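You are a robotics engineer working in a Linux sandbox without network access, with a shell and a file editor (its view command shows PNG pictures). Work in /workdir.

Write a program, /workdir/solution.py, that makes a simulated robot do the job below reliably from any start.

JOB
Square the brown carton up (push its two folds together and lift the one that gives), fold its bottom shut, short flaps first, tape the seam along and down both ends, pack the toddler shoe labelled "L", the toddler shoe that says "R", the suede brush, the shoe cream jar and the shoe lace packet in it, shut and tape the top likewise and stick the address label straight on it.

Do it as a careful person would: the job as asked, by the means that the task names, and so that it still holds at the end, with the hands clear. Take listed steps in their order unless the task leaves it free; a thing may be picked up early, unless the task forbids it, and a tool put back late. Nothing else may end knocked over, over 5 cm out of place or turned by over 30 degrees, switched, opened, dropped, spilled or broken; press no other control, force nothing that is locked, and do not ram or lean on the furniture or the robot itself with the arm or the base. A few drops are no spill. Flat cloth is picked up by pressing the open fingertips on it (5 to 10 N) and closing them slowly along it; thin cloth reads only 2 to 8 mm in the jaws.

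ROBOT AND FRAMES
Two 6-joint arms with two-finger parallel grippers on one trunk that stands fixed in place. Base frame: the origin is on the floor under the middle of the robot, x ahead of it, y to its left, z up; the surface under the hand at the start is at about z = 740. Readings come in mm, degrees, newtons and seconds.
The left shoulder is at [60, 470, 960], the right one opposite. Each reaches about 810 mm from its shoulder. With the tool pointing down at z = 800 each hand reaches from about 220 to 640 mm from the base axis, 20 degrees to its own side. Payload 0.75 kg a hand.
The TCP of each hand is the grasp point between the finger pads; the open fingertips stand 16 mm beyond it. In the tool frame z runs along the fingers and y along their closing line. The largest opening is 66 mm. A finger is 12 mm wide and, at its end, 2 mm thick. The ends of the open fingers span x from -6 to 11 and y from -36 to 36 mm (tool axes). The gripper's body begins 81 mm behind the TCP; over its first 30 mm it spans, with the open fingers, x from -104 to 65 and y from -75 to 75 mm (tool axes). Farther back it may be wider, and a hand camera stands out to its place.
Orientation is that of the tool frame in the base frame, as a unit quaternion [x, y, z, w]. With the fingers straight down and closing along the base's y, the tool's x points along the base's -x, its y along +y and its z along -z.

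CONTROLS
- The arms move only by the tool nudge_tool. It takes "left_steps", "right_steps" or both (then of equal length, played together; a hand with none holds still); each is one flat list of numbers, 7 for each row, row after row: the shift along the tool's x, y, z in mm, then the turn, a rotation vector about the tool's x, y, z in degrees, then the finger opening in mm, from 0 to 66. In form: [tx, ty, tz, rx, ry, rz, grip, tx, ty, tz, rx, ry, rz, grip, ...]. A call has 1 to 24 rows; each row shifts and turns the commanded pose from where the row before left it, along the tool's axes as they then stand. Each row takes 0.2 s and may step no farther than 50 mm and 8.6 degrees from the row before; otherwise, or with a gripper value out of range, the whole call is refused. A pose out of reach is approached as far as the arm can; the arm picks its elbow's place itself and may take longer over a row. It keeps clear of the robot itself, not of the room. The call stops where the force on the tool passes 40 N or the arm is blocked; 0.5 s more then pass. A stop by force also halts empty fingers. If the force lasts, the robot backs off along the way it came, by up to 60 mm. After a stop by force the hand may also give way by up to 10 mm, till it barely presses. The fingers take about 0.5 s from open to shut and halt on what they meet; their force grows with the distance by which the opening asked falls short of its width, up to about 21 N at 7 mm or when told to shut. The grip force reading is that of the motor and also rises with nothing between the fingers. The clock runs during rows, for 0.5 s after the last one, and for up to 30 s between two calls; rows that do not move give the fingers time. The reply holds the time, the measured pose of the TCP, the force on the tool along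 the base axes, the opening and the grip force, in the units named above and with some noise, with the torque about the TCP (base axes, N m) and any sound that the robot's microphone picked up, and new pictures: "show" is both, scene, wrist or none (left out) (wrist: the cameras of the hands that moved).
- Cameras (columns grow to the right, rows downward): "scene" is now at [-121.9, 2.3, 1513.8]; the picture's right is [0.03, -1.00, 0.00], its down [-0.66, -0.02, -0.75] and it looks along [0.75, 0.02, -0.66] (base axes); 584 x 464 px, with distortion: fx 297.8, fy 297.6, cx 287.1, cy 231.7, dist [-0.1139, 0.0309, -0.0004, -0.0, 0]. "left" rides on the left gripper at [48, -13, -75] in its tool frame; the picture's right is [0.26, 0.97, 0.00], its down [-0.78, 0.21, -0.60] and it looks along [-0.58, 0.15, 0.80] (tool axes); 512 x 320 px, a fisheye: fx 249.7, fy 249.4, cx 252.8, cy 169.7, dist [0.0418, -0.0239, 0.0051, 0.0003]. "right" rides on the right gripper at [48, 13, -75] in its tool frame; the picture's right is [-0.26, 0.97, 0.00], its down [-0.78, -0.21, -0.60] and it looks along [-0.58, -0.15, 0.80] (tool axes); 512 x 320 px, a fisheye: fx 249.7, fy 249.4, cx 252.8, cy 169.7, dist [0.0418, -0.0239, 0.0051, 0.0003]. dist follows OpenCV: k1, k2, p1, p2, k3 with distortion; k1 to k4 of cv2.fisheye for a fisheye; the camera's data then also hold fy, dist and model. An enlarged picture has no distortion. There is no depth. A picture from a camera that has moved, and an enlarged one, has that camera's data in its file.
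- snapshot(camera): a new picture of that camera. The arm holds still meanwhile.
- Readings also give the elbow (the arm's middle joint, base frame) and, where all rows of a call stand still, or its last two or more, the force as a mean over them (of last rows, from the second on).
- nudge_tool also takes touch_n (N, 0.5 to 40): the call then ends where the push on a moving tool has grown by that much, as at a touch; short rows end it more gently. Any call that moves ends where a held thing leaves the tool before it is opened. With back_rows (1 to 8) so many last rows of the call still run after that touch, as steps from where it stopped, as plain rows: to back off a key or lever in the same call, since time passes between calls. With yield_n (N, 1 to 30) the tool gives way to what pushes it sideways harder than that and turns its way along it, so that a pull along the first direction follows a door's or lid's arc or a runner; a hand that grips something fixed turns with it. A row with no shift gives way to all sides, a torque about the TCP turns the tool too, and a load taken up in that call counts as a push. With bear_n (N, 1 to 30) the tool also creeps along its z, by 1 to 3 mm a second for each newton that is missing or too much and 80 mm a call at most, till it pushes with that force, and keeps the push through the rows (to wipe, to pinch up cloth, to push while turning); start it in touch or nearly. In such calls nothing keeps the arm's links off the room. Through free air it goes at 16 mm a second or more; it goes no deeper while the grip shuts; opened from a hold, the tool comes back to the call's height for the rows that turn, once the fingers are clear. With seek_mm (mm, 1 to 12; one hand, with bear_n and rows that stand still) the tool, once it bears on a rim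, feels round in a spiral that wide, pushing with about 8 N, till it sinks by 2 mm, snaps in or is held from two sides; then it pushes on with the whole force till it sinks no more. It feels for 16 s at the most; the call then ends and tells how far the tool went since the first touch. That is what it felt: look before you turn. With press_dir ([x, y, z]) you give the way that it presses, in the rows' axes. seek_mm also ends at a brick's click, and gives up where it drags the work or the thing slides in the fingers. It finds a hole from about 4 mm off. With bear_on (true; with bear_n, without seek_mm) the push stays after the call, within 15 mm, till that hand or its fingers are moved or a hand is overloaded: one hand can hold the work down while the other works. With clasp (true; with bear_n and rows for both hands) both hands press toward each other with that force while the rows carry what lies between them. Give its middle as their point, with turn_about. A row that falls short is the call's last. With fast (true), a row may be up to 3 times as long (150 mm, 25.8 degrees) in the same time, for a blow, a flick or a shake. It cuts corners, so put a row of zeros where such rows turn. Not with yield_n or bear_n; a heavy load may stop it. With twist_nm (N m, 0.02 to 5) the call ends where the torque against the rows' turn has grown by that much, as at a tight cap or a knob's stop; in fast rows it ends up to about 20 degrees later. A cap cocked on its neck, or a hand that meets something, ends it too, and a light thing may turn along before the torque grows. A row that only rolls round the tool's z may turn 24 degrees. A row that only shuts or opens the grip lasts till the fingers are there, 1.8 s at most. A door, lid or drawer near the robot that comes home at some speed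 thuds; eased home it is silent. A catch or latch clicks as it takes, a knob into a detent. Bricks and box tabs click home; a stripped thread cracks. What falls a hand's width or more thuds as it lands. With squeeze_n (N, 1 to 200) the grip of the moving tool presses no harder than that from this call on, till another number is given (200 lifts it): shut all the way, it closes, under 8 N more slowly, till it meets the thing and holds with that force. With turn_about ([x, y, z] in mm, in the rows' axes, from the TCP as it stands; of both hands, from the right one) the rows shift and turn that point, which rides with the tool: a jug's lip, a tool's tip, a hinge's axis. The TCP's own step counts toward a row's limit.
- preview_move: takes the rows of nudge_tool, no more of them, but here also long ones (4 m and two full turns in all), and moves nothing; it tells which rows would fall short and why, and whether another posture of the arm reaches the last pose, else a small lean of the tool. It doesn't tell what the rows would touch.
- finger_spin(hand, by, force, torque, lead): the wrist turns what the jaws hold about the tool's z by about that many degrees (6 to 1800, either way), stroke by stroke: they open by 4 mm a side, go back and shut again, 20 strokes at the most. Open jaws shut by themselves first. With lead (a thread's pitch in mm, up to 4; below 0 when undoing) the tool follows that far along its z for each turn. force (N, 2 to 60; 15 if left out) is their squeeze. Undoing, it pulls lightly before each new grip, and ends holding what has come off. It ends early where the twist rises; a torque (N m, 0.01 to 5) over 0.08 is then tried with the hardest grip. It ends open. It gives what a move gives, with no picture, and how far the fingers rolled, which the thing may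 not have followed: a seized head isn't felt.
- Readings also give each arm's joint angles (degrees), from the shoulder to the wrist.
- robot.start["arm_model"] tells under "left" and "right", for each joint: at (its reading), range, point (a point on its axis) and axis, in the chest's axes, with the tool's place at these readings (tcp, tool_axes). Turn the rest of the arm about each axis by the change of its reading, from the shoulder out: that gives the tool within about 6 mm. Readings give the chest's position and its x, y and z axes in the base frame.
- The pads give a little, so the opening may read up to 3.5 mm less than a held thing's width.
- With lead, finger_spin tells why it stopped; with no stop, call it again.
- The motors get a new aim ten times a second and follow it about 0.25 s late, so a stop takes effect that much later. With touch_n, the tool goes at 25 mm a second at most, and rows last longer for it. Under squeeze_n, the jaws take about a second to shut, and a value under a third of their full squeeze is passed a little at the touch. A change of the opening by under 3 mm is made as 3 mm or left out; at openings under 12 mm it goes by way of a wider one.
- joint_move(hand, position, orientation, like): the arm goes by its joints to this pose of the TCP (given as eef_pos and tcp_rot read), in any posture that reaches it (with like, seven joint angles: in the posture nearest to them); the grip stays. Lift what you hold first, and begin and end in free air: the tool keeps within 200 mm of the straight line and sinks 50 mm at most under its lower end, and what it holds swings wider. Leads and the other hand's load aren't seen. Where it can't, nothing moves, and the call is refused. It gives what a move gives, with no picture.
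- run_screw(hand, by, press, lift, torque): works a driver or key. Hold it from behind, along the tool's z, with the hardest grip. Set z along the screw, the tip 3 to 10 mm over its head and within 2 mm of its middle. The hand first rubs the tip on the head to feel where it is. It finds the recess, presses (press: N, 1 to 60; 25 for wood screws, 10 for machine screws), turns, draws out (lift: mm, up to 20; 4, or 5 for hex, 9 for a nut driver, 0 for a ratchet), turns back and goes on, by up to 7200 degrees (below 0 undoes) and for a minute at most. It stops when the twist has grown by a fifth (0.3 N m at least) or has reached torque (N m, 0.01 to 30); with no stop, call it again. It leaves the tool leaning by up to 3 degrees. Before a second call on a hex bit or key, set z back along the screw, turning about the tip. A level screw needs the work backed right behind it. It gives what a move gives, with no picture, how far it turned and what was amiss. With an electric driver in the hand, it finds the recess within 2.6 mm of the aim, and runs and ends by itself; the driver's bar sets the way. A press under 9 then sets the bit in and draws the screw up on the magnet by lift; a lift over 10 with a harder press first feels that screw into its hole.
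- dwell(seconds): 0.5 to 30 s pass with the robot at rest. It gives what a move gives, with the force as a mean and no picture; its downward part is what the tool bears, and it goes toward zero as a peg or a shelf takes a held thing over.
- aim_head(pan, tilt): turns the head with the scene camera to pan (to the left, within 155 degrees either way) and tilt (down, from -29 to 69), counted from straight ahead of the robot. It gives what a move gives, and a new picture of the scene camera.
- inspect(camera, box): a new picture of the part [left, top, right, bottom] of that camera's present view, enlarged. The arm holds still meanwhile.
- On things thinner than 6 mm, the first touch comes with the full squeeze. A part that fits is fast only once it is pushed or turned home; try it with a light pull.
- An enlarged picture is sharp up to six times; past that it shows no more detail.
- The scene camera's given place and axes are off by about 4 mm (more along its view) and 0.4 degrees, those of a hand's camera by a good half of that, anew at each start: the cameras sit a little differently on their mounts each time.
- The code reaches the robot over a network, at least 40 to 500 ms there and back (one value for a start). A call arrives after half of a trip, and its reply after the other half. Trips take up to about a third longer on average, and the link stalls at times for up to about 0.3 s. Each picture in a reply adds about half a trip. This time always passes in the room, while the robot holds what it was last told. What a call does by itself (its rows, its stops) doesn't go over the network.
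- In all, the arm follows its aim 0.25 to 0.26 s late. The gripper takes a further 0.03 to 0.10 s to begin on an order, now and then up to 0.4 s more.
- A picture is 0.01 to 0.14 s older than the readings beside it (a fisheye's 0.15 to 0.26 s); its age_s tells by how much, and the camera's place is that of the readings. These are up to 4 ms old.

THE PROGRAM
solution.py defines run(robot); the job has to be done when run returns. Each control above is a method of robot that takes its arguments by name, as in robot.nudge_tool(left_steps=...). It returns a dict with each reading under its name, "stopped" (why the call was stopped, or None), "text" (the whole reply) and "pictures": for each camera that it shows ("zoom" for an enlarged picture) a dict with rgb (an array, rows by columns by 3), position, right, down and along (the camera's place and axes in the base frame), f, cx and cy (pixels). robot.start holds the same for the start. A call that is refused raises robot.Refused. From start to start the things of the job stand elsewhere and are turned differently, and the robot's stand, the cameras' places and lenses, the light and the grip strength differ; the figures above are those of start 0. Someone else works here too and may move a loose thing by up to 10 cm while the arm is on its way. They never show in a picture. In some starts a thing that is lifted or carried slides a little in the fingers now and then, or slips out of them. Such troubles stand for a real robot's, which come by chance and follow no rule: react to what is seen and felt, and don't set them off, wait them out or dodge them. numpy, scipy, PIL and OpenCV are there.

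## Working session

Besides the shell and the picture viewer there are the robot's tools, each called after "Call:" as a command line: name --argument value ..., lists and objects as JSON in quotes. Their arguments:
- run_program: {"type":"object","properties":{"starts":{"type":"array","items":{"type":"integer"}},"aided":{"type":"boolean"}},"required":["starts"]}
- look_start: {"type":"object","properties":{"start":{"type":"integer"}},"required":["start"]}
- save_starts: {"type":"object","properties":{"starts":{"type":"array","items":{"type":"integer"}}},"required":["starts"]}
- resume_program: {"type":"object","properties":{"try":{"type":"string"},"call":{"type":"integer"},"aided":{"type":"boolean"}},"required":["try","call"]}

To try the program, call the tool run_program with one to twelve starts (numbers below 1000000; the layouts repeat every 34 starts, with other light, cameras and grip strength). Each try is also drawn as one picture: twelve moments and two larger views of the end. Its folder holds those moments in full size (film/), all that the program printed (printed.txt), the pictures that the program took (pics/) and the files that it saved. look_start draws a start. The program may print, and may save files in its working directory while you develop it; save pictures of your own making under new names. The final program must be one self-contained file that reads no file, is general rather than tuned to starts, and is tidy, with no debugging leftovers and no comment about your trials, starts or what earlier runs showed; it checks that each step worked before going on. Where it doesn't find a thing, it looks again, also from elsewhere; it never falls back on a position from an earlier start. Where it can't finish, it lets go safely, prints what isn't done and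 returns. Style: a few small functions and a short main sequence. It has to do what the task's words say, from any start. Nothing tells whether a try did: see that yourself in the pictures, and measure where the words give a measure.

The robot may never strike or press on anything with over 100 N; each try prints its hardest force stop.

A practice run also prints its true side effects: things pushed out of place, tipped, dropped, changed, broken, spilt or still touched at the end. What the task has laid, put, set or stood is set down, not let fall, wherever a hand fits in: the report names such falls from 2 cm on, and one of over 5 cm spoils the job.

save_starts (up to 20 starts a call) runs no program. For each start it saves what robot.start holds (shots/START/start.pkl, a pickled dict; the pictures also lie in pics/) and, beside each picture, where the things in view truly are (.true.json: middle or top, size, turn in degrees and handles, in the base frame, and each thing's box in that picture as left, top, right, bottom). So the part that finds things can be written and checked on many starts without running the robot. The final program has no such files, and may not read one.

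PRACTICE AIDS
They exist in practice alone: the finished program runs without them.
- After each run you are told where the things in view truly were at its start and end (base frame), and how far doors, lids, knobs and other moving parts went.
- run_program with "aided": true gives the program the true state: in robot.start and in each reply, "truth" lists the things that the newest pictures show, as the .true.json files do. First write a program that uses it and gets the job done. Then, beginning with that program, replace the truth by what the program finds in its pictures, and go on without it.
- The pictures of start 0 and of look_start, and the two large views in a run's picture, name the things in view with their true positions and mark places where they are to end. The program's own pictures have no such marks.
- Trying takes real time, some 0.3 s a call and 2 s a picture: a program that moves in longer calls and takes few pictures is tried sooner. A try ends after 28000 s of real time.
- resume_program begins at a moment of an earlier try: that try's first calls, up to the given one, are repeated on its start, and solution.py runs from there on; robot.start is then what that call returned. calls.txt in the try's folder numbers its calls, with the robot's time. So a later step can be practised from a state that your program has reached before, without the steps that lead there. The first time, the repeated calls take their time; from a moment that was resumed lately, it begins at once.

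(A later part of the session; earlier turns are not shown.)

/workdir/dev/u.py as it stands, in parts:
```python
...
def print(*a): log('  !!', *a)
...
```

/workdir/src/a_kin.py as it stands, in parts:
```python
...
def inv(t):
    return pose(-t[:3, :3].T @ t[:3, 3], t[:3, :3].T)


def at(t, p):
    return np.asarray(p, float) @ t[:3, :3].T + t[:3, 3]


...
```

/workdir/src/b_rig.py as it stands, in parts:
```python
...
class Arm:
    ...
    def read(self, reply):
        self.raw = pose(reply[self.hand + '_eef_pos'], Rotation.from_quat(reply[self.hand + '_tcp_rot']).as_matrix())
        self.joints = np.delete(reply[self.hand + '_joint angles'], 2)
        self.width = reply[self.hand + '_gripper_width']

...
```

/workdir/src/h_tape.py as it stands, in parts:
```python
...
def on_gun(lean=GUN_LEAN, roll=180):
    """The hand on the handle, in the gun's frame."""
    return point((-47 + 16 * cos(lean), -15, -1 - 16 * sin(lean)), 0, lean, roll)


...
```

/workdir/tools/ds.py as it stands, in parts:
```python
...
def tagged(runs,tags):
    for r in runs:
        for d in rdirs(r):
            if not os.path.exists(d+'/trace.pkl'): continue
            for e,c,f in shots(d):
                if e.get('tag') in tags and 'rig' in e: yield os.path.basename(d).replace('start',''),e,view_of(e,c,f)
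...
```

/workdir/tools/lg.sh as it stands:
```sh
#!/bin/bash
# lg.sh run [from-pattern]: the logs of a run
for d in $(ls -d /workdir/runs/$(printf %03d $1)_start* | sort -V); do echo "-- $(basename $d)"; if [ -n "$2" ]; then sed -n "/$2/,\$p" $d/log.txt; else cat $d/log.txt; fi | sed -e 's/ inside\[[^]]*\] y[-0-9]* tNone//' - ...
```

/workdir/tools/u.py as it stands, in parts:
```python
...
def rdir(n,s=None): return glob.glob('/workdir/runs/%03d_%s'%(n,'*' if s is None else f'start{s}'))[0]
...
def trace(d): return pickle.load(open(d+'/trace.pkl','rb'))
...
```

View /workdir/v/a.png

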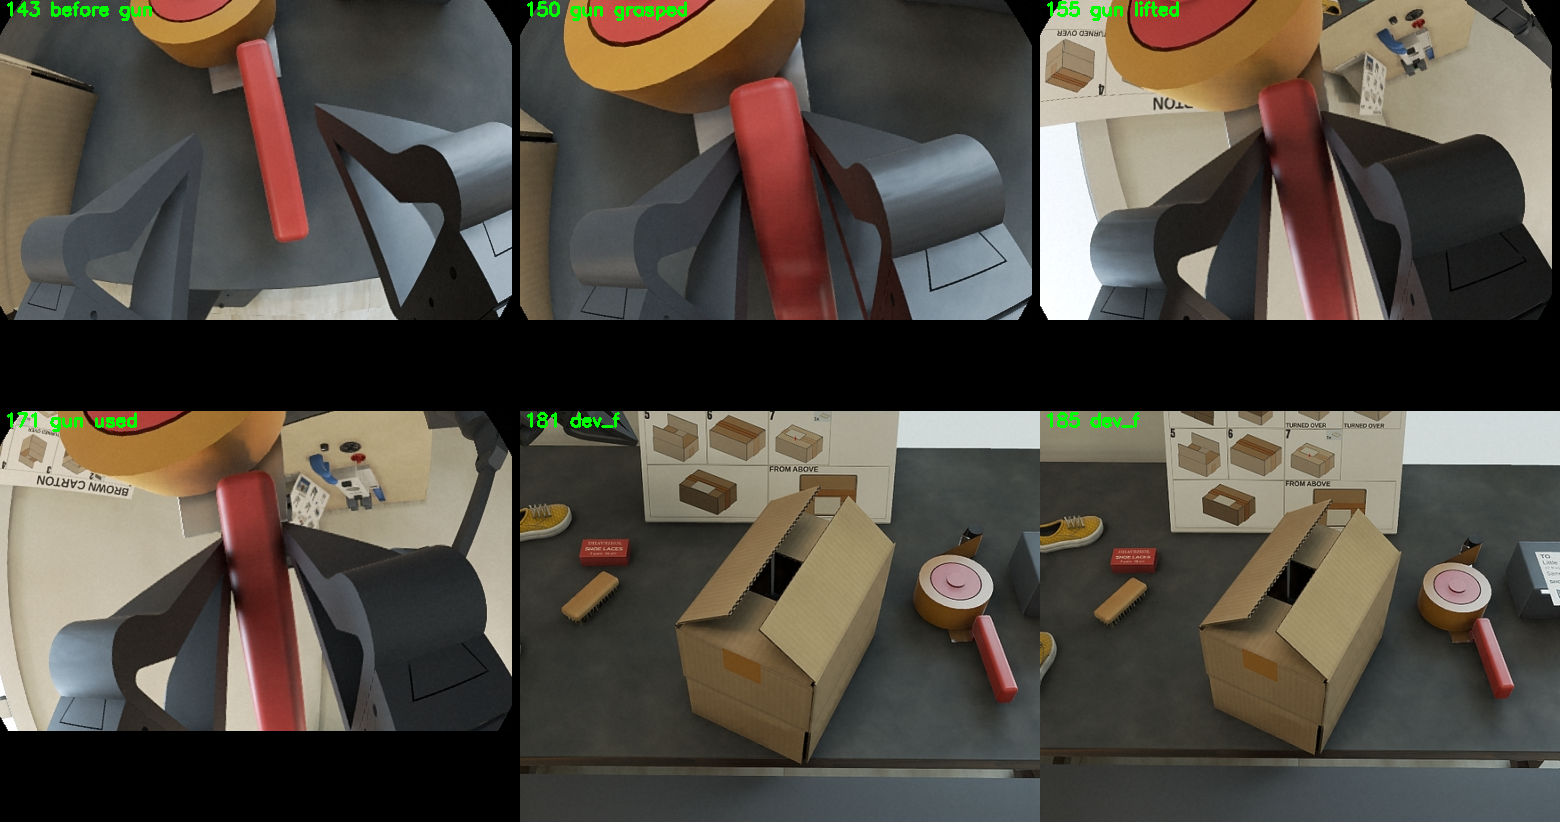

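```bash
cd /workdir && ls runs | tail -32 | tr '\n' ' '; for r in 074 075 076; do f=$(ls -d runs/${r}_* | head -1); echo "== $f"; grep -n -A28 "^def roll_tape" $f/solution.py | cut -c1-170 | tail -27; grep -E "^(FAR_|NEAR_|CUT|OVER_|GUN_H)" $f/solution.py; done 2>/dev/null | tail -80
```

```text
070_start27 070_start6 071_start12 071_start17 071_start27 071_start6 072_start6 073_start12 073_start17 073_start27 073_start6 074_start12 075_start12 076_start17 076_start27 076_start29 076_start6 077_start17 077_start19 077_start28 077_start29 077_start36 077_start48 077_start54 077_start6 077_start65 077_start8 078_start0 078_start12 078_start17 078_start6 079_start12 1123-SLOTS = [('shoe', 36, -46), ('shoe', -36, -46), ('brush', -54, 68), ('jar', 0, 56), ('packet', 53, 66)]
1124-
1125-
1126-def thing_box(kind, place):
1127-    length, width, height = GOODS[kind]
1128-    return box(place, (-length / 2, -width / 2, 0), (length / 2, width / 2, height))
GUN_HIGH, ROLLER, GUN_LEAN = 29, vec(142, -51.5, -1), 55
FAR_END = [(-152, -38, -4), (-65, -38, -4), (-65, -14, -4)]
FAR_CORNER = [(-140, -8, 4), (-136, 20, 10), (-98, 18, 14)]
NEAR_END = [(146, 6, 45), (144, -10, 74), (118, -14, 76), (116, -28, 73), (114, -39, 70)]
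CUT = [(146, -38, 62), (168, -10, 42), (150, 60, 15), (60, 70, 10)]
OVER_FAR_END = (-152, 40, 4)
== runs/075_start12
1102-    def roll(keys, speed=30):
1103-        rig.heard.clear()
1104-        rig.move(right=[gun_at(work, *key) @ hold for key in keys], speed=speed, spin=20, rest=1)
1105-        return ' '.join(rig.heard)
1106-    beside = lambda h: work @ point((55, -10, LID + h), 185, 30, 180)
1107-    roll(FAR_END[:1], 80)
1108-    rig.settle('right')
1109-    roll(FAR_END[1:2])
1110-    heard = [roll(FAR_END[2:])]
1111-    roll(FAR_CORNER)
1112-    heard += [roll(FIRST_HALF)]
1113-    rig.move(left=[raised(rig.left.aim, 35), beside(25)])
1114-    rig.move(left=beside(-14), speed=40)
1115-    heard += [roll(SECOND_HALF), roll(NEAR_END), roll(CUT, 70)]
1116-    rig.move(left=[beside(40), shifted(beside(120), 140 * work[:3, 0])])
1117-    return heard
1118-
1119-
1120-# ---------------------------------------------------------------- packing
1121-
1122-GOODS = {'shoe': (130, 56, 44), 'brush': (95, 34, 28), 'jar': (52, 52, 38), 'packet': (75, 40, 22)}
1123-SLOTS = [('shoe', 36, -46), ('shoe', -36, -46), ('brush', -54, 68), ('jar', 0, 56), ('packet', 53, 66)]
1124-
1125-
1126-def thing_box(kind, place):
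1127-    length, width, height = GOODS[kind]
1128-    return box(place, (-length / 2, -width / 2, 0), (length / 2, width / 2, height))
GUN_HIGH, ROLLER, GUN_LEAN = 29, vec(142, -51.5, -1), 55
FAR_END = [(-152, -38, -4), (-65, -38, -4), (-65, -14, -4)]
FAR_CORNER = [(-140, -8, 4), (-136, 20, 10), (-98, 18, 14)]
NEAR_END = [(146, 6, 45), (144, -10, 74), (118, -14, 76), (116, -28, 73), (114, -39, 70)]
CUT = [(146, -38, 62), (168, -10, 42), (150, 60, 15), (60, 70, 10)]
OVER_FAR_END = (-152, 40, 4)
== runs/076_start17
1135-    arm, heard = rig.right, []
1136-
1137-    def roll(keys, speed=40, force=0):
1138-        rig.heard.clear()
1139-        way = [arm.pushing(gun_at(work, *key) @ hold, -force * UP, at(inv(hold), ROLLER)) for key in keys]
1140-        rig.move(right=way, speed=speed, spin=25, rest=1)
1141-        heard.append(' '.join(rig.heard).replace('None', '') + '/%.1f' % arm.width)
1142-
1143-    def roll_wall(s, h, tilt, onward):
1144-        """The roller presses hard enough once the handle begins to prise the fingers apart."""
1145-        width = arm.width
1146-        for s in s - np.sign(s) * np.arange(0, 40, 8):
1147-            roll([(s, h, tilt)])
1148-            if arm.width > width + 3.3:
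1149-                break
1150-        roll([(s, h + onward, tilt)], 30)
1151-
1152-    beside = lambda h: work @ point((55, -10, LID + h), 185, 30, 180)
1153-    roll(FAR_END[:1], 80)
1154-    rig.settle('right')
1155-    roll_wall(*FAR_END[1], 22)
1156-    roll(FAR_CORNER, 60)
1157-    roll([(s, 11, 12) for s in (-98, -70, -45, -15)], force=13)
1158-    rig.move(left=[raised(rig.left.aim, 35), beside(25)])
1159-    rig.move(left=beside(-14), speed=40)
1160-    roll([(s, 11, 12) for s in (15, 45, 75, 112)], force=13)
1161-    roll(NEAR_END[:-1], 60)
GUN_HIGH, ROLLER, GUN_LEAN = 29, vec(142, -51.5, -1), 55
OVER_FAR_END = (-150, 40, -8)
FAR_END = [(-150, -13, -22), (-88, -13, -22)]
FAR_CORNER = [(-138, -5, -12), (-132, 22, 4), (-100, 18, 11)]
NEAR_END = [(126, 4, 30), (148, 8, 50), (145, -14, 76), (108, -14, 76)]
CUT = [(140, -32, 66), (138, -34, 32), (165, -10, 25), (150, 60, 15), (60, 70, 10)]
```

```bash
cd /workdir && tools/lg.sh 76 | grep -i -E "^--|rip|snap|gun|hold|slip" | cut -c1-260; for s in 17 27 29 6; do echo; python3 tools/tv.py 76 $s 0 400 | grep -E "roll_tape|/roll" | grep -E "\|r" | head -9 | cut -c1-150; done | head -50; grep -n "hold" runs/076_start17/solution.py | grep -v "^.*STATE" | sed -n 1,40p | cut -c1-200 | grep -v -E "holds|holder" | tail -12
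```

```text
-- 076_start6
FAIL Trouble('the handle of the tape gun is not in the fingers') [('dev_main', 1588), ('st_tape1', 1551), ('taping', 1540), ('take_gun', 1116), ('grasp_gun', 1099), ('expect', 21)]
-- 076_start17
FAIL KeyError('gun') [('dev_main', 1588), ('st_tape1', 1551), ('taping', 1537)]
-- 076_start27
   gun 21.8 [-8.4  1.5  0.5] [-8.9  0.6 -3.6]
   heard ['/21.8', 'rip/23.4', '/23.6', 'rip/24.5', '/24.5', '/24.5', 'rip/24.5', '/21.8', 'rip, rip/21.8', 'rip, rip, rip/21.8', ' /21.8', 'rip/21.9', '/21.9', '/21.9', '/21.9', '/22.0', '/22.0', '/22.0', 'snap/22.0']
   gun 22.0 [-5.3 -1.1  1.4] [-6.9 -6.6 -0.2]
   #179 STOP ['st_tape1', 'taping', 'put_gun', 'move'] stopped in row 13 (right hand): the force on the tool passed its limit at 56 N
FAIL Trouble('stopped in row 13 (right hand): the force on the tool passed its limit at 56 N) [('dev_main', 1588), ('st_tape1', 1551), ('taping', 1549), ('put_gun', 1129), ('move', 382), ('call', 354)]
-- 076_start29


151 nudge taping/roll_tape/roll |r [598 -119 1079] off [0 1 0] F [-16 -6 -8] q3 46 q5 64   
152 nudge ll_tape/roll_wall/roll |r [543 -90 1079] off [13 -14 0] F [20 4 -1] q3 63 q5 54  rip 
153 nudge ll_tape/roll_wall/roll |r [536 -87 1079] off [16 -17 1] F [21 3 0] q3 65 q5 53   
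154 nudge ll_tape/roll_wall/roll |r [529 -83 1079] off [13 -12 1] F [20 4 -2] q3 66 q5 52  rip 
155 nudge ll_tape/roll_wall/roll |r [522 -79 1079] off [13 -11 1] F [19 4 -2] q3 68 q5 51   
156 nudge ll_tape/roll_wall/roll |r [515 -75 1079] off [13 -11 1] F [19 4 -2] q3 70 q5 50   
157 nudge ll_tape/roll_wall/roll |r [515 -75 1101] off [ 9 -10 9] F [3 -2 -6] q3 65 q5 53  rip 
158 nudge taping/roll_tape/roll |r [461 -47 1141] off [1 0 0] F [10 9 1] q3 75 q5 37   
159 nudge taping/roll_tape/roll |r [382 -7 1110] off [0 -1 16] F [7 9 4] q3 81 q5 34  rip, rip 


1129:    rig.move(right=[t @ hold for t in tipping(gun)[::-1]], speed=80, spin=25, rest=1)
1133:def roll_tape(rig, work, hold):
1139:        way = [arm.pushing(gun_at(work, *key) @ hold, -force * UP, at(inv(hold), ROLLER)) for key in keys]
1304:def ease(rig, hand, path, width=0, hold=pose(), cargo=(), least=0):
1306:    points = np.vstack([at(hold, hand_points(width)), np.reshape(cargo, (-1, 3))])
1307:    return min(room(SIDE[hand], [t @ hold for t in path]), clear_of_things(rig, np.vstack([at(t, points) for t in path])) - least)
1540:    take_gun(g, home, W); hold = on_gun()
1542:        g.zoom(at(g.right.tcp @ inv(hold), (40, 0, 0)), 170); g.robot.trace[-1].update(tag='gun', guess=g.right.tcp @ inv(hold), rig=rig_state(g))
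1545:        I = inv(g.right.tcp @ inv(hold)); c, h = at(I, t['centre']), at(I, t['handles'][0])
1547:    hold = on_gun(GUN_LEAN + rel()[2] / 3.3)
1548:    log('   heard', roll_tape(g, W, hold)); rel()
1549:    put_gun(g, home, W, hold); g.park('right'); g.go('left', [looking(1, at(W, (0, -120, 30)), 170, 0, 60, 0)]) if 0 else 0; far_look(g, W); true_things(g); log('   gun back', fp(home), fp(g.gun)
```

```bash
cd /workdir && cat > tools/gh.py <<'E'
"""gun in hand, from the truth"""
exec(open('/workdir/tools/ds.py').read())
for n,e,v in tagged([int(a) for a in sys.argv[1:]],('before gun','gun grasped','gun lifted','gun used')):
    ts=[t for t in e['r'].get('truth',[]) if t['name']=='red tape gun']
    if not ts: print(n,e['n'],e['tag'],'none'); continue
    t=ts[0]; I=inv(e['tcp']['right']@inv(on_gun()))
    print(n,e['n'],e['tag'],at(I,t['centre']),[at(I,h) for h in t.get('handles',[])],t.get('tilt'),e['r']['right_gripper_width'])
E
python3 tools/gh.py 79; python3 - <<'E'
exec(open('/workdir/tools/u.py').read())
T=trace(rdir(79))
for e in T:
    if 149<=e['n']<=180 and 'right_gripper_width' in e['r']: print(e['n'],e['r']['right_gripper_width'],e['r']['right_gripper_force'],end=' | ')
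print([t for e in T if e['n']==143 for t in e['r']['truth'] if 'gun' in t['name']])
E
cat src/e_things.py src/c_view.py
```

```text
079_12 143 before gun [ 53.6  -3.1 -75.1] [array([-40.4, -19.3, -75. ])] 0 49.9
079_12 150 gun grasped [0.7 0.8 1. ] [array([-93.1, -16.1,   1.1])] 0 21.8
079_12 155 gun lifted [  3.7   0.9 -14.4] [array([-89.9, -15.6, -13.6])] 91 21.8
079_12 171 gun used [13.1 -2.5 -5.5] [array([-80.3, -13.1, -16.7])] 84 22.6
079_12 200 before gun [ 52.3  -1.9 -75.3] [array([-40.6, -18.4, -75.2])] 0 49.9
079_12 204 gun grasped [ 0.2  0.9 -0.7] [array([-93.8, -15.2,  -0.3])] 0 21.8
079_12 209 gun lifted [-1.5  1.7 -1.5] [array([-95. , -16.1,  -1.1])] 91 21.8
149 21.8 19.9 | 150 21.8 19.7 | 151 22.6 19.9 | 152 21.8 20.2 | 153 21.8 19.8 | 154 21.8 20.2 | 155 21.8 20.5 | 156 21.8 20.1 | 157 25.5 20.2 | 158 25.7 19.9 | 159 21.8 20.5 | 160 21.8 20.0 | 161 21.8 20.2 | 162 21.8 19.8 | 163 21.8 19.9 | 164 21.8 20.0 | 165 21.8 20.1 | 166 25.0 19.7 | 167 25.0 20.2 | 168 25.0 19.7 | 169 22.6 19.9 | 170 22.6 19.7 | 171 22.6 20.0 | 172 21.8 20.0 | 173 21.3 20.5 | 174 21.8 20.1 | 175 21.8 19.7 | 176 22.1 20.2 | 177 21.8 19.7 | 178 44.7 0.1 | 179 44.7 0.0 | 180 44.7 0.1 | [{'name': 'red tape gun', 'centre': [455.0, -298.0, 769.0], 'size': [307.0, 125.0, 58.0], 'yaw': 5.0, 'tilt': 0, 'foot_top_z': [740.0, 798.0], 'handles': [[363.0, -323.0, 769.0]]}]


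# ---------------------------------------------------------------- finding the loose things

def prism(outline, *heights):
    return np.array([(x, y, z) for x, y in outline for z in heights], float)


def circle(x, y, r):
    return [(x + r * cos(a), y + r * sin(a)) for a in range(0, 360, 15)]


def oblong(length, width, x=0, y=0):
    return list(product((x - length / 2, x + length / 2), (y - width / 2, y + width / 2)))


SOLE = [(x, s * y) for x, y in ((-63, 3), (-59, 11), (-49, 18), (-34, 21), (24, 26), (44, 23), (59, 16), (64, 3)) for s in (1, -1)]
UPPER_OF_SHOE = [(x, s * y, z) for x, y, z in ((-67, 5, 42), (-62, 13, 37), (-36, 20, 34), (9, 15, 45), (39, 23, 27), (61, 7, 28)) for s in (1, -1)]
SHAPES = {'shoe': [np.vstack([prism(SOLE, 1, 12), UPPER_OF_SHOE])],
          'brush': [np.vstack([prism(oblong(94, 33), 14, 27), prism(oblong(86, 26), 4)])],
          'jar': [prism(circle(0, 0, 26), 1, 38)],
          'packet': [prism(oblong(75, 40), 0, 22)],
          'gun': [prism(circle(37, 9, 55), 5, 52), prism(oblong(125, 19, -89.5, -17), 12, 45)],
          'label': [prism(oblong(114, 76), 75)]}


def stands_out(view, near):
    """How much each pixel differs from the grey table round that place: 0 for the table or a shadow, 1 for a thing."""
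    rgb = cv2.GaussianBlur(view.rgb, (0, 0), 0.6).astype(np.float32) + 8
    round_it = view.project(np.c_[near[:2] + shell((-130, -130, 0), (130, 130, 0), 12)[:, :2], np.full(1058, TABLE)])
    samples = np.array([view.sample(rgb[..., c], round_it) for c in range(3)]).T
    samples = samples[np.isfinite(samples[:, 0])]
    if len(samples) < 20:
        return np.zeros(rgb.shape[:2], np.float32)
    vivid = np.ptp(samples, axis=1) / samples.max(1) + samples.max(1) / 400
    ratio = rgb / np.median(samples[vivid <= np.percentile(vivid, 40)], axis=0).astype(np.float32)
    return np.tanh(1.6 * np.ptp(ratio, axis=2) + 0.7 * np.clip(ratio.mean(2) - 1.5, 0, None))


def silhouette(view, points, step=7):
    """Points along the outline that this convex body shows, with the way out and the way along at each."""
    eye, middle = view.pose[:3, 3], points.mean(0)
    rays = at(inv(pose(eye, Rotation.align_vectors([middle - eye], [UP])[0].as_matrix())), points)
    hull = points[cv2.convexHull((1000 * rays[:, :2] / rays[:, 2:]).astype(np.float32), returnPoints=False)[:, 0]]
    rows = [(a + (b - a) * s, (b - a) / size(b - a)) for a, b in zip(hull, np.roll(hull, -1, 0))
            for n in [1 + int(size(b - a) / step)] for s in (np.arange(n) + 0.5) / n]
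    on, along = np.array(rows).transpose(1, 0, 2)
    return on, (on + 0.05 * (on - middle), on + along)


def fit_shape(view, image, shape, guess, reaches=(12, 7, 4, 3), least=0.18):
    """The pose near the guess at which the shape's outline lies on the image's edges, and the share of it that does."""
    placed = lambda z: guess @ move_by(*z[:2] * 25) @ turn(UP, z[2] * 15)
    z = np.zeros(3)
    for reach in reaches:
        outlines = [silhouette(view, at(placed(z), part)) for part in shape]
        edges = [find_edges(view, image, on, outer, reach, least) for on, outer in outlines]
        own = [at(inv(placed(z)), on) for on, _ in outlines]
        residual = lambda z: np.concatenate([misfit(view, at(placed(z), p), e) for p, e in zip(own, edges)])
        scale = view.f[0] / gap(view.pose, guess)
        z = improve(residual, z, scale * reach / 2.5, rounds=2)
    seen = sum(np.isfinite(view.sample(image, view.project(on))).sum() for on, _ in outlines)
    return placed(z), (np.abs(residual(z)) < 2.5 * scale).sum() / max(seen, 0.6 * sum(map(len, own)))


def likeness(view, kind, near):
    """How much each pixel looks like a part of that kind of thing, and an image whose edges are its outline."""
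    if kind == 'label':
        white, scale = cv2.GaussianBlur(view.rgb.min(2).astype(np.float32) / 255, (0, 0), 0.6), view.f[0] / size(near - view.pose[:3, 3])
        plain = cv2.morphologyEx(white, cv2.MORPH_CLOSE, np.ones((1 + 2 * int(4 * scale),) * 2))
        whitest = np.clip(1 - (cv2.dilate(plain, np.ones((1 + 2 * int(22 * scale),) * 2)) - plain) / 0.07, 0, 1)
        ink = np.tanh(cv2.GaussianBlur(plain - white, (0, 0), 4 * scale) / 0.04)
        return whitest * np.clip(2 * plain, 0, 1) + ink * np.clip(3 * plain - 1, 0, 1) / 2, 5 * plain
    apart = stands_out(view, near)
    red, teal = view.colour((-30, 17), 0.25, 0.1), view.colour((120, 220), 0.2, 0.1)
    if kind == 'gun':
        return np.maximum(view.colour((-30, 45), 0.25, 0.2), 0.6 * apart), apart + view.rgb[..., 0] / 255
    return {'jar': teal, 'packet': red}.get(kind, apart * (1 - red) * (1 - teal)), apart


def hollowness(view, shoe):
    """How much darker a shoe is in its opening than round its middle."""
    red = lambda low, high: np.nanmedian(np.r_[128, view.sample(view.rgb[..., 0] + 5.0, view.project(at(shoe, shell(low, high, 4))))])
    return max(0, 1 - red((-42, -5, 37), (-10, 5, 38)) / red((8, -14, 30), (44, 14, 31)))


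def find(view, kind, window):
    """What looks like things of that kind in the window, as (sureness, pose), the surest first."""
    like, edges = likeness(view, kind, vec(np.mean(window[:2]), np.mean(window[2:]), TABLE))
    yaws = {'jar': [0], 'gun': range(-60, 49, 6), 'label': range(-45, 46, 5)}.get(kind, range(0, 360 if kind == 'shoe' else 180, 12))
    found = []
    for fill, guess in likely_places(view, like, SHAPES[kind], window, yaws)[:5]:
        fits = [fit_shape(view, edges, SHAPES[kind], guess @ turn(UP, a)) for a in ((0, 180) if kind == 'shoe' else (0,))]
        place, share = max(fits, key=lambda f: hollowness(view, f[0]))
        found.append((fill * share * (2 * hollowness(view, place) ** 2 if kind == 'shoe' else 1), place))
    found.sort(key=lambda f: -f[0])
    return [f for n, f in enumerate(found) if all(gap(f[1], other) > 45 for _, other in found[:n])]


def find_placard(view):
    """The foot of the leaflet that stands at the back of the table."""
    foot = [prism([(0, -215), (0, 215), (130, 250), (130, -250)], 0)]
    return likely_places(view, stands_out(view, vec(600, 0, TABLE)), foot, (560, 860, -200, 260), range(-20, 21, 2), 5)[0][1]


# ---------------------------------------------------------------- pictures

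class View:
    """A picture with its camera's model."""

    def __init__(self, picture):
        self.rgb = np.ascontiguousarray(picture['rgb'])
        self.f, self.c = vec(picture['f'], picture.get('fy', picture['f'])), vec(picture['cx'], picture['cy'])
        self.fisheye, self.dist = picture.get('model') == 'fisheye', vec(*picture.get('dist', np.zeros(5)))
        axes = Rotation.from_matrix(np.c_[picture['right'], picture['down'], picture['along']]).as_matrix()
        self.pose = self.given = pose(picture['position'], axes)
        self.hidden = np.zeros(self.rgb.shape[:2], np.uint8)

    def hide(self, points):
        """Marks what lies behind the hull of these points as not seen."""
        points = points[at(inv(self.pose), points)[:, 2] > 5]
        if len(points) > 2:
            cv2.fillConvexPoly(self.hidden, cv2.convexHull(self.project(points).clip(-9999, 9999).astype(np.int32)), 1)

    def sample(self, image, pixels):
        """The image's values at these pixels; NaN where it shows nothing of the scene."""
        u, v = np.moveaxis(pixels, -1, 0)
        seen = map_coordinates(self.hidden, [v, u], order=0, cval=1) == 0
        return np.where(seen, map_coordinates(image, [v, u], order=1), np.nan)

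    def project(self, points):
        p, k = at(inv(self.pose), np.atleast_2d(points)), self.dist
        if self.fisheye:
            r = np.hypot(p[:, 0], p[:, 1]) + 1e-9
            a = np.arctan2(r, p[:, 2])
            xy = p[:, :2] * (a * np.polyval([*k[3::-1], 1], np.minimum(a, 1.5) ** 2) / r)[:, None]
        else:
            x, y = (p[:, :2] / np.maximum(p[:, 2:], 1e-3)).T
            r2 = np.minimum(x * x + y * y, 4)
            g = np.polyval([k[4], k[1], k[0], 1], r2)
            xy = np.c_[x * g + 2 * k[2] * x * y + k[3] * (r2 + 2 * x * x), y * g + k[2] * (r2 + 2 * y * y) + 2 * k[3] * x * y]
        return xy * self.f + self.c

    def flat(self, image, frame, xs, ys):
        """An image of this view as it falls on the xy plane of frame: rows follow xs and columns ys."""
        gx, gy = np.meshgrid(xs, ys, indexing='ij')
        u, v = self.project(at(frame, np.c_[gx.ravel(), gy.ravel(), np.zeros(gx.size)])).astype(np.float32).T
        return cv2.remap(image, u.reshape(gx.shape), v.reshape(gx.shape), cv2.INTER_LINEAR)

    def colour(self, hues, saturation, value, ramp=1e-3):
        """Where the hue (-60 to 300) lies in that range and saturation and value (0 to 1) are at least those."""
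        h, s, v = cv2.split(cv2.cvtColor(cv2.GaussianBlur(self.rgb, (0, 0), 0.7).astype(np.float32) / 255, cv2.COLOR_RGB2HSV))
        h = (h + 60) % 360 - 60
        return np.clip((s - saturation) / ramp, 0, 1) * ((h >= hues[0]) & (h <= hues[1]) & (v >= value))


def likely_places(view, image, shape, window, yaws, step=4):
    """Poses within the window (x from, to, y from, to) where the image fills the shape's outline and not a ring round it, best first."""
    body = np.vstack(shape)
    level = move_by(z=TABLE + (body[:, 2].min() + body[:, 2].max()) / 2)
    eye = at(inv(level), view.pose[:3, 3]) - (np.mean(window[:2]), np.mean(window[2:]), 0)
    far = np.linalg.norm(body[:, :2], axis=1).max()
    ring = max(3, int(far / 7 / step))
    n = int((far + np.ptp(body[:, 2])) / step) + ring
    xs, ys = (np.arange(low - n * step, high + n * step, step) for low, high in (window[:2], window[2:]))
    plan = view.flat(np.where(view.hidden, 0, image - 0.2).astype(np.float32), level, xs, ys)
    found = []
    for yaw in yaws:
        inside = np.zeros((2 * n + 1, 2 * n + 1), np.float32)
        for part in shape:
            rays = at(inv(level) @ spot(0, 0, yaw), part) - eye
            shadow = eye - rays * eye[2] / rays[:, 2:]
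            cv2.fillConvexPoly(inside, cv2.convexHull((16 * (shadow[:, 1::-1] / step + n)).astype(np.int32)), 1, shift=4)
        round_it = cv2.dilate(inside, None, iterations=ring) - inside
        score = cv2.matchTemplate(plan, inside / inside.sum() - round_it / round_it.sum(), cv2.TM_CCORR)
        for _ in range(4):
            i, j = np.unravel_index(score.argmax(), score.shape)
            found.append((float(score[i, j]), spot(xs[i + n], ys[j + n], yaw)))
            cv2.circle(score, (int(j), int(i)), int(far / step), -1, -1)
    places = []
    for score, t in sorted(found, key=lambda f: -f[0]):
        if all(gap(t, other) > 0.7 * far for _, other in places):
            places.append((score, t))
    return places


def find_edges(view, image, points, outer, reach, least, either=False):
    """Searches from the points toward the outer points and back, within reach mm, for where the image falls off most, or changes either way.

    Gives the pixels found, the directions across the edge, and which of the points have an edge."""
    pixels = view.project(points)
    across = view.project(outer[0]) - pixels
    along = view.project(outer[1]) - pixels
    normal = along[:, ::-1] * (1, -1) / np.linalg.norm(along, axis=1, keepdims=True)
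    normal *= np.sign((normal * across).sum(1, keepdims=True))
    reach = np.maximum(reach * view.f[0] / np.linalg.norm(points - view.pose[:3, 3], axis=1), 1.5)[:, None]
    s = np.arange(-reach.max() - 2, reach.max() + 2.1, 0.5)
    profile = view.sample(image, pixels[:, None] + s[:, None] * normal[:, None])
    s, fall = s[2:-2], np.nan_to_num(profile[:, :-4] - profile[:, 4:])
    fall = abs(fall) if either else fall
    peak = (fall * np.clip(1 - 0.5 * (s / reach) ** 2, 0, None) * (abs(s) <= reach)).argmax(1)
    best = fall[np.arange(len(peak)), peak]
    weight = np.clip(fall - 0.6 * best[:, None], 0, None) * (abs(s - s[peak][:, None]) < 2.2) + 1e-9
    return pixels + normal * ((weight * s).sum(1) / weight.sum(1))[:, None], normal, best > least


def misfit(view, points, edges):
    pixels, normal, found = edges
    return ((view.project(points) - pixels) * normal).sum(1)[found]


def improve(residual, z, noise, rounds=3):
    """Robust least squares from z on, for parameters that are scaled to be about 0 +- 1 beforehand."""
    for _ in range(rounds):
        r = residual(z)
        slope = np.array([(residual(z + 0.01 * d) - r) / 0.01 for d in np.eye(len(z))]).reshape(len(z), -1)
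        weighted = slope / (noise ** 2 + 2 * r ** 2)
        z = z - np.linalg.solve(weighted @ slope.T + np.eye(len(z)), weighted @ r + z)
    return z
```

```bash
cd /workdir && cat tools/mk.py tools/ed.py; cat src/f_carton.py src/d_cal.py
```

```text
"""mk.py exp.py [run[_start] mark]: build solution.py from src/ + dev/hook.py + experiment; mk.py final: src/ alone"""
import sys,pickle,glob,os
src=''.join(open(p).read() for p in sorted(glob.glob('/workdir/src/*.py')))
if sys.argv[1]!='final':
    st=None; name=None
    if len(sys.argv)>2:
        r=sys.argv[2].split('_'); d=glob.glob('/workdir/runs/%03d_%s'%(int(r[0]),'start'+r[1] if len(r)>1 else '*'))[0]
        name=sys.argv[3]; st=pickle.load(open(d+'/states.pkl','rb'))[name]; print(os.path.basename(d),'call',st[0])
    src+=open('/workdir/dev/hook.py').read()+'\n'+''.join(open('/workdir/dev/'+p).read() for p in sys.argv[1].split(','))+'\nFROM = %r\nSTATE = %r\n'%(name,st)
compile(src,'s','exec')
open('/workdir/solution.py','w').write(src)
def sub(p,a,b,n=1):
    s=open(p).read(); assert a in s,(p,a); open(p,'w').write(s.replace(a,b) if n==0 else s.replace(a,b,n))
def between(p,a,b,new):
    s=open(p).read(); i=s.index(a); j=s.index(b,i) if b else len(s); open(p,'w').write(s[:i]+new+s[j:])


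# ---------------------------------------------------------------- the carton

LYING = move_by(z=88.5) @ turn(LEFT, -90)
ON_FLAPS, UPRIGHT, LID = 137, 52, 54
FAR, NEAR = 270, 90


def hinge(wall, angle):
    """The frame of an upper flap, x out of its outer face and z along it; a wall is named by the way it faces."""
    return turn(UP, wall) @ pose((120, 0, 47) if wall % 180 else (85, 0, 50.5)) @ turn(LEFT, -angle)


def on_flap(wall, angle, up, along=0, off=5):
    return at(hinge(wall, angle), (off, along, up))


def panels(frame, upper, lower, shear=0):
    """Each wall with its two flaps, as boxes; the frame is the carton's middle, with x across the seam and y along it."""
    parts = []
    for wall, high, low in zip((0, 90, 180, 270), upper, lower):
        out, half, length = (120, 85, 82.5) if wall % 180 else (85, 120, 86.4)
        pivot = move_by(-85, 120 * sin(wall))
        side = frame @ (pivot @ turn(UP, shear) @ inv(pivot) if wall % 180 else move_by(y=170 * sin(shear) * (wall == 0)))
        parts.append(box(side @ turn(UP, wall), (out, -half - 2, -50.5), (out + 3.5, half + 2, 50.5)))
        for flap in (hinge(wall, high), turn(UP, wall) @ turn(AHEAD, 180) @ turn(UP, -wall) @ hinge(wall, low)):
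            parts.append(box(side @ flap, (0, 2.8 - half, 0), (3.5, half - 2.8, length)))
    return parts


def corners(boxes, step=999):
    return np.vstack([at(frame, shell(-half, half, step)) for frame, half in boxes])


def flaps(right=0, near=0, left=0, far=0):
    return vec(left, near, right, far)


SHUT, LOOSE = flaps(90, 90, 90, 90), flaps(47, 85, 47, 85)


def cardness(view):
    return cv2.GaussianBlur(view.colour((18, 52), 0.18, 0.1, 0.2), (0, 0), 0.8)


def covered(eye, points, boxes, beyond=-5):
    """Which of the points, carried that far along their rays, lie behind one of the boxes."""
    frames, halves = map(np.array, zip(*boxes))
    start = ((eye - frames[:, None, :3, 3]) @ frames[:, :3, :3])
    far = np.linalg.norm(points - eye, axis=1)
    ray = ((points - eye) / far[:, None]) @ frames[:, :3, :3] + 1e-9
    ends = np.sort([(s * (halves[:, None] - 0.3) - start) / ray for s in (1, -1)], axis=0)
    return ((ends[0].max(2) < ends[1].min(2)) & (ends[0].max(2) < far + beyond)).any(0)


def free_edges(view, boxes, depth):
    """The points in sight on the panels' outlines that have nothing within depth behind them, those beside them, and their panels."""
    outlines = [silhouette(view, corners([part]), 10) for part in boxes]
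    on, out, along = (np.vstack(part) for part in zip(*((on, *outer) for on, outer in outlines)))
    owner, eye = np.repeat(range(len(boxes)), [len(on) for on, _ in outlines]), view.pose[:3, 3]
    across = np.cross(along - on, on - eye)
    across *= np.sign((across * (out - on)).sum(1, keepdims=True)) / np.linalg.norm(across, axis=1, keepdims=True)
    free = ~covered(eye, on, boxes) & ~covered(eye, on + 4 * across, boxes, depth) & np.isfinite(view.sample(view.hidden * 1.0, view.project(on)))
    return on[free], (out[free], along[free]), owner[free]


class Carton:
    """Where the squared carton is on the table, which way up, and how its walls and flaps stand."""

    def __init__(self, place, attitude, upper, lower):
        self.place, self.attitude, self.upper, self.lower = place, attitude, upper, lower
        self.shear, self.bend = -1.0, np.zeros(4)

    @property
    def frame(self):
        return self.place @ self.attitude

    def boxes(self, z=np.zeros(8)):
        frame = self.place @ move_by(*z[:2] * 20) @ turn(UP, z[2] * 8) @ self.attitude
        return panels(frame, self.upper + self.bend + 3 * z[4:], self.lower, self.shear + 3 * z[3])

    def match(self, view, image, reach, depth):
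        """Moves it so that its free edges lie on those of the image, and gives the share of them that do."""
        boxes = self.boxes()
        on, outer, owner = free_edges(view, boxes, depth)
        own = np.einsum('nij,nj->ni', np.array([inv(frame) for frame, _ in boxes])[owner], np.c_[on, np.ones(len(on))])
        edges = find_edges(view, image, on, outer, reach, 0.1, either=depth < 99)
        residual = lambda z: misfit(view, np.einsum('nij,nj->ni', np.array([f for f, _ in self.boxes(z)])[owner, :3], own), edges)
        scale = view.f[0] / gap(view.pose, self.frame)
        z = improve(residual, np.zeros(8), scale * reach / 1.5, rounds=2)
        share = (np.abs(residual(z)) < 2.5 * scale).sum() / max(len(on), 40)
        self.place = self.place @ move_by(*z[:2] * 20) @ turn(UP, z[2] * 8)
        self.shear, self.bend = self.shear + 3 * z[3], self.bend + 3 * z[4:]
        return share

    def find(self, view, reach):
        """Fits it to the view, within reach of where it was, and notes how well its edges agree: 1 at best."""
        brown, self.bend = cardness(view), np.zeros(4)
        light = np.log(cv2.GaussianBlur(view.rgb[..., 0] + np.float32(25), (0, 0), 1)) + brown / 2
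        x, y = self.place[:2, 3]
        shape = [at(inv(self.place), corners([part])) for part in self.boxes()]
        turns = yaw_of(self.place) + np.arange(-reach // 12, reach // 12 + 1) * 3
        self.place = likely_places(view, brown, shape, (x - reach, x + reach, y - reach, y + reach), turns, 5)[0][1]
        for reach in (16, 12, 8):
            self.match(view, brown, reach, 999)
        inner = [self.match(view, light, reach, 12) for reach in (8, 5, 3, 2)][-1]
        self.agreement = (inner + Carton.match(copy(self), view, brown, 4, 999)) / 2
        return self


# ---------------------------------------------------------------- the flat carton, and what it tells of arms and cameras

CARD = (22, 48), 0.22, 0.3


def lens(side):
    """The hand camera in the tool frame."""
    return move_by(48, -13 * side, -75) @ turn(UP, 90 - 15 * side) @ turn(AHEAD, -36.7)


def hide_fingers(view, side, width):
    tool = view.pose @ inv(lens(side))
    for s in (1, -1):
        view.hide(at(tool, np.vstack([np.linspace((x * 9, s * (width / 2 + y * 5 - 3), 19), (x * 24, s * (width / 2 + y * 45 - 3), -75), 12)
                                      for x in (-1, 1) for y in (0, 1)])))


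def flat_box(flat):
    return box(flat, (-137, -290, 0), (137, 120, 14))


def flat_edges():
    """Points on the upper flaps' edges of the flat carton, the way out at each, and which of them belong to its outline."""
    rows = []
    for s in (1, -1):
        rows += [(s * 136.9, y, s, 0, 1) for y in np.linspace(-280, -60, 12)]
        rows += [(s * x, y, 0, out, outline) for x in np.linspace(60, 120, 5)
                 for y, out, outline in ((-287.1, -1, 1), (117.5, 1, 1), (-52.8, 1, 0), (-47.2, -1, 0))]
    rows += [(129.5, y, 1, 0, 2) for y in np.linspace(-40, 110, 8)] + [(-129.5, y, -1, 0, 2) for y in np.linspace(-40, 110, 8)]
    x, y, dx, dy, outline = np.transpose(rows)
    return np.c_[x, y, np.interp(y, (-50, 120), (13.7, 7.7))], np.c_[dx, dy, 0 * x], outline


def match_flat(view, flat, reach):
    points, out, outline = flat_edges()
    outer = at(flat, points + out), at(flat, points + np.cross(UP, out))
    clear = at(flat, points)[:, 0] > (215 if view.fisheye else 255)
    if reach > 6:
        pixels, normal, found = find_edges(view, cv2.GaussianBlur(view.colour(*CARD), (0, 0), 1), at(flat, points), outer, reach, 0.4)
        return pixels, normal, found & clear & (outline > 0)
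    pixels, normal, found = find_edges(view, cv2.GaussianBlur(view.rgb[..., 0] / 255, (0, 0), 0.6), at(flat, points), outer, reach, 0.07)
    return pixels, normal, found & clear & (outline < 2)


def calibrate(rig, flat, shots):
    """Fits the joints' zeros, the cameras' mounts and the flat carton's pose to pictures of it: (arm or None, joints, view)."""
    spread = np.r_[np.tile(np.r_[[0.5] * 3, [2.5] * 3, [1.5] * 6, [0.2] * 3], 2), 3, 3, 4, [0.3] * 3, 30, 30, 5]
    mount = lambda x: pose(x[:3], from_rotvec(x[3:]))
    home, points = vec(10, 0, 105, 0, 75, 0), flat_edges()[0]

    def apply(z):
        x = z * spread
        for arm, y in zip(rig.arms.values(), (x[:15], x[15:30])):
            arm.zero, arm.mount = y[:6], mount(y[9:])
            arm.shift = y[6:9] + (arm_frames(arm.side, home)[-1] - arm_frames(arm.side, home + y[:6])[-1])[:3, 3]
        rig.head_mount = mount(x[30:36])
        for arm, joints, view in shots:
            view.pose = arm.error(joints) @ view.given @ arm.mount if arm else view.given @ rig.head_mount
        return flat @ move_by(*x[36:38]) @ turn(UP, x[38])

    def residual(z):
        placed = at(apply(z), points)
        return np.concatenate([misfit(view, placed, e) for (_, _, view), e in zip(shots, edges)])

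    z = np.zeros(len(spread))
    for reach in (45, 25, 12, 5, 3, 2):
        edges = [match_flat(view, apply(z), reach) for _, _, view in shots]
        z = improve(residual, z, reach / 3)
    expect(np.median(abs(residual(z))) < 0.8, 'the pictures of the flat carton do not agree')
    return apply(z)


def peering(side, target, far, hand):
    """The hand, turned as it is, at the place from which its camera sees the target that far off, above the fingers."""
    return shifted(hand, target - at(hand @ lens(side), (0, -0.2 * far, far)))


def looking(side, target, far, az, el, roll):
    return peering(side, target, far, point((0, 0, 0), bearing(target - shoulder(side)) + az * side, el, roll * side))


class Flat:
    """Where the carton lies while it is flat: its frame is the middle of its front wall."""

    def __init__(self, place):
        self.place = place

    @property
    def frame(self):
        return self.place @ move_by(0, -85, 10)

    def boxes(self):
        return [flat_box(self.place)]

    def find(self, view, reach):
        """Fits it to the view, within reach of where it was, and notes how well it agrees: 1 at best."""
        x, y = self.place[:2, 3]
        outline, window = [prism(oblong(272, 405, 0, -85), 12)], (x - reach, x + reach, y - reach, y + reach)
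        self.agreement, guess = likely_places(view, view.colour(*CARD), outline, window, range(-39, 46, 3), 5)[0]
        placed, z = lambda z: guess @ move_by(*z[:2] * 20) @ turn(UP, z[2] * 5), np.zeros(3)
        for reach in (12, 8, 5, 3):
            edges = match_flat(view, placed(z), reach)
            z = improve(lambda z: misfit(view, at(placed(z), flat_edges()[0]), edges), z, reach / 3)
        self.place = placed(z)
        return self


def survey_flat(rig, flat):
    """Looks at the flat carton with all three cameras, from wrist postures that differ widely."""
    shots = [(None, None, rig.zoom(at(flat, (0, -85, 10)), 240))]
    for hand, side in SIDE.items():
        for az, el, roll in ((0, 88, 0), (-30, 70, 70), (10, 52, 140), (30, 70, -70), (-10, 52, -140)):
            poses = (looking(side, at(flat, (0, y * side - 85, 12)), 240, az, el - lower, roll) for y in (40, 90, 140) for lower in (0, 12, 24))
            for t in list(filter(lambda t: room(side, [t]) > 8 and t[2, 3] > 855, poses))[:1]:
                rig.go(hand, [t])
                shots.append((rig.arms[hand], rig.arms[hand].joints, rig.snap(hand)))
        rig.park(hand)
    return calibrate(rig, flat, shots)
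```

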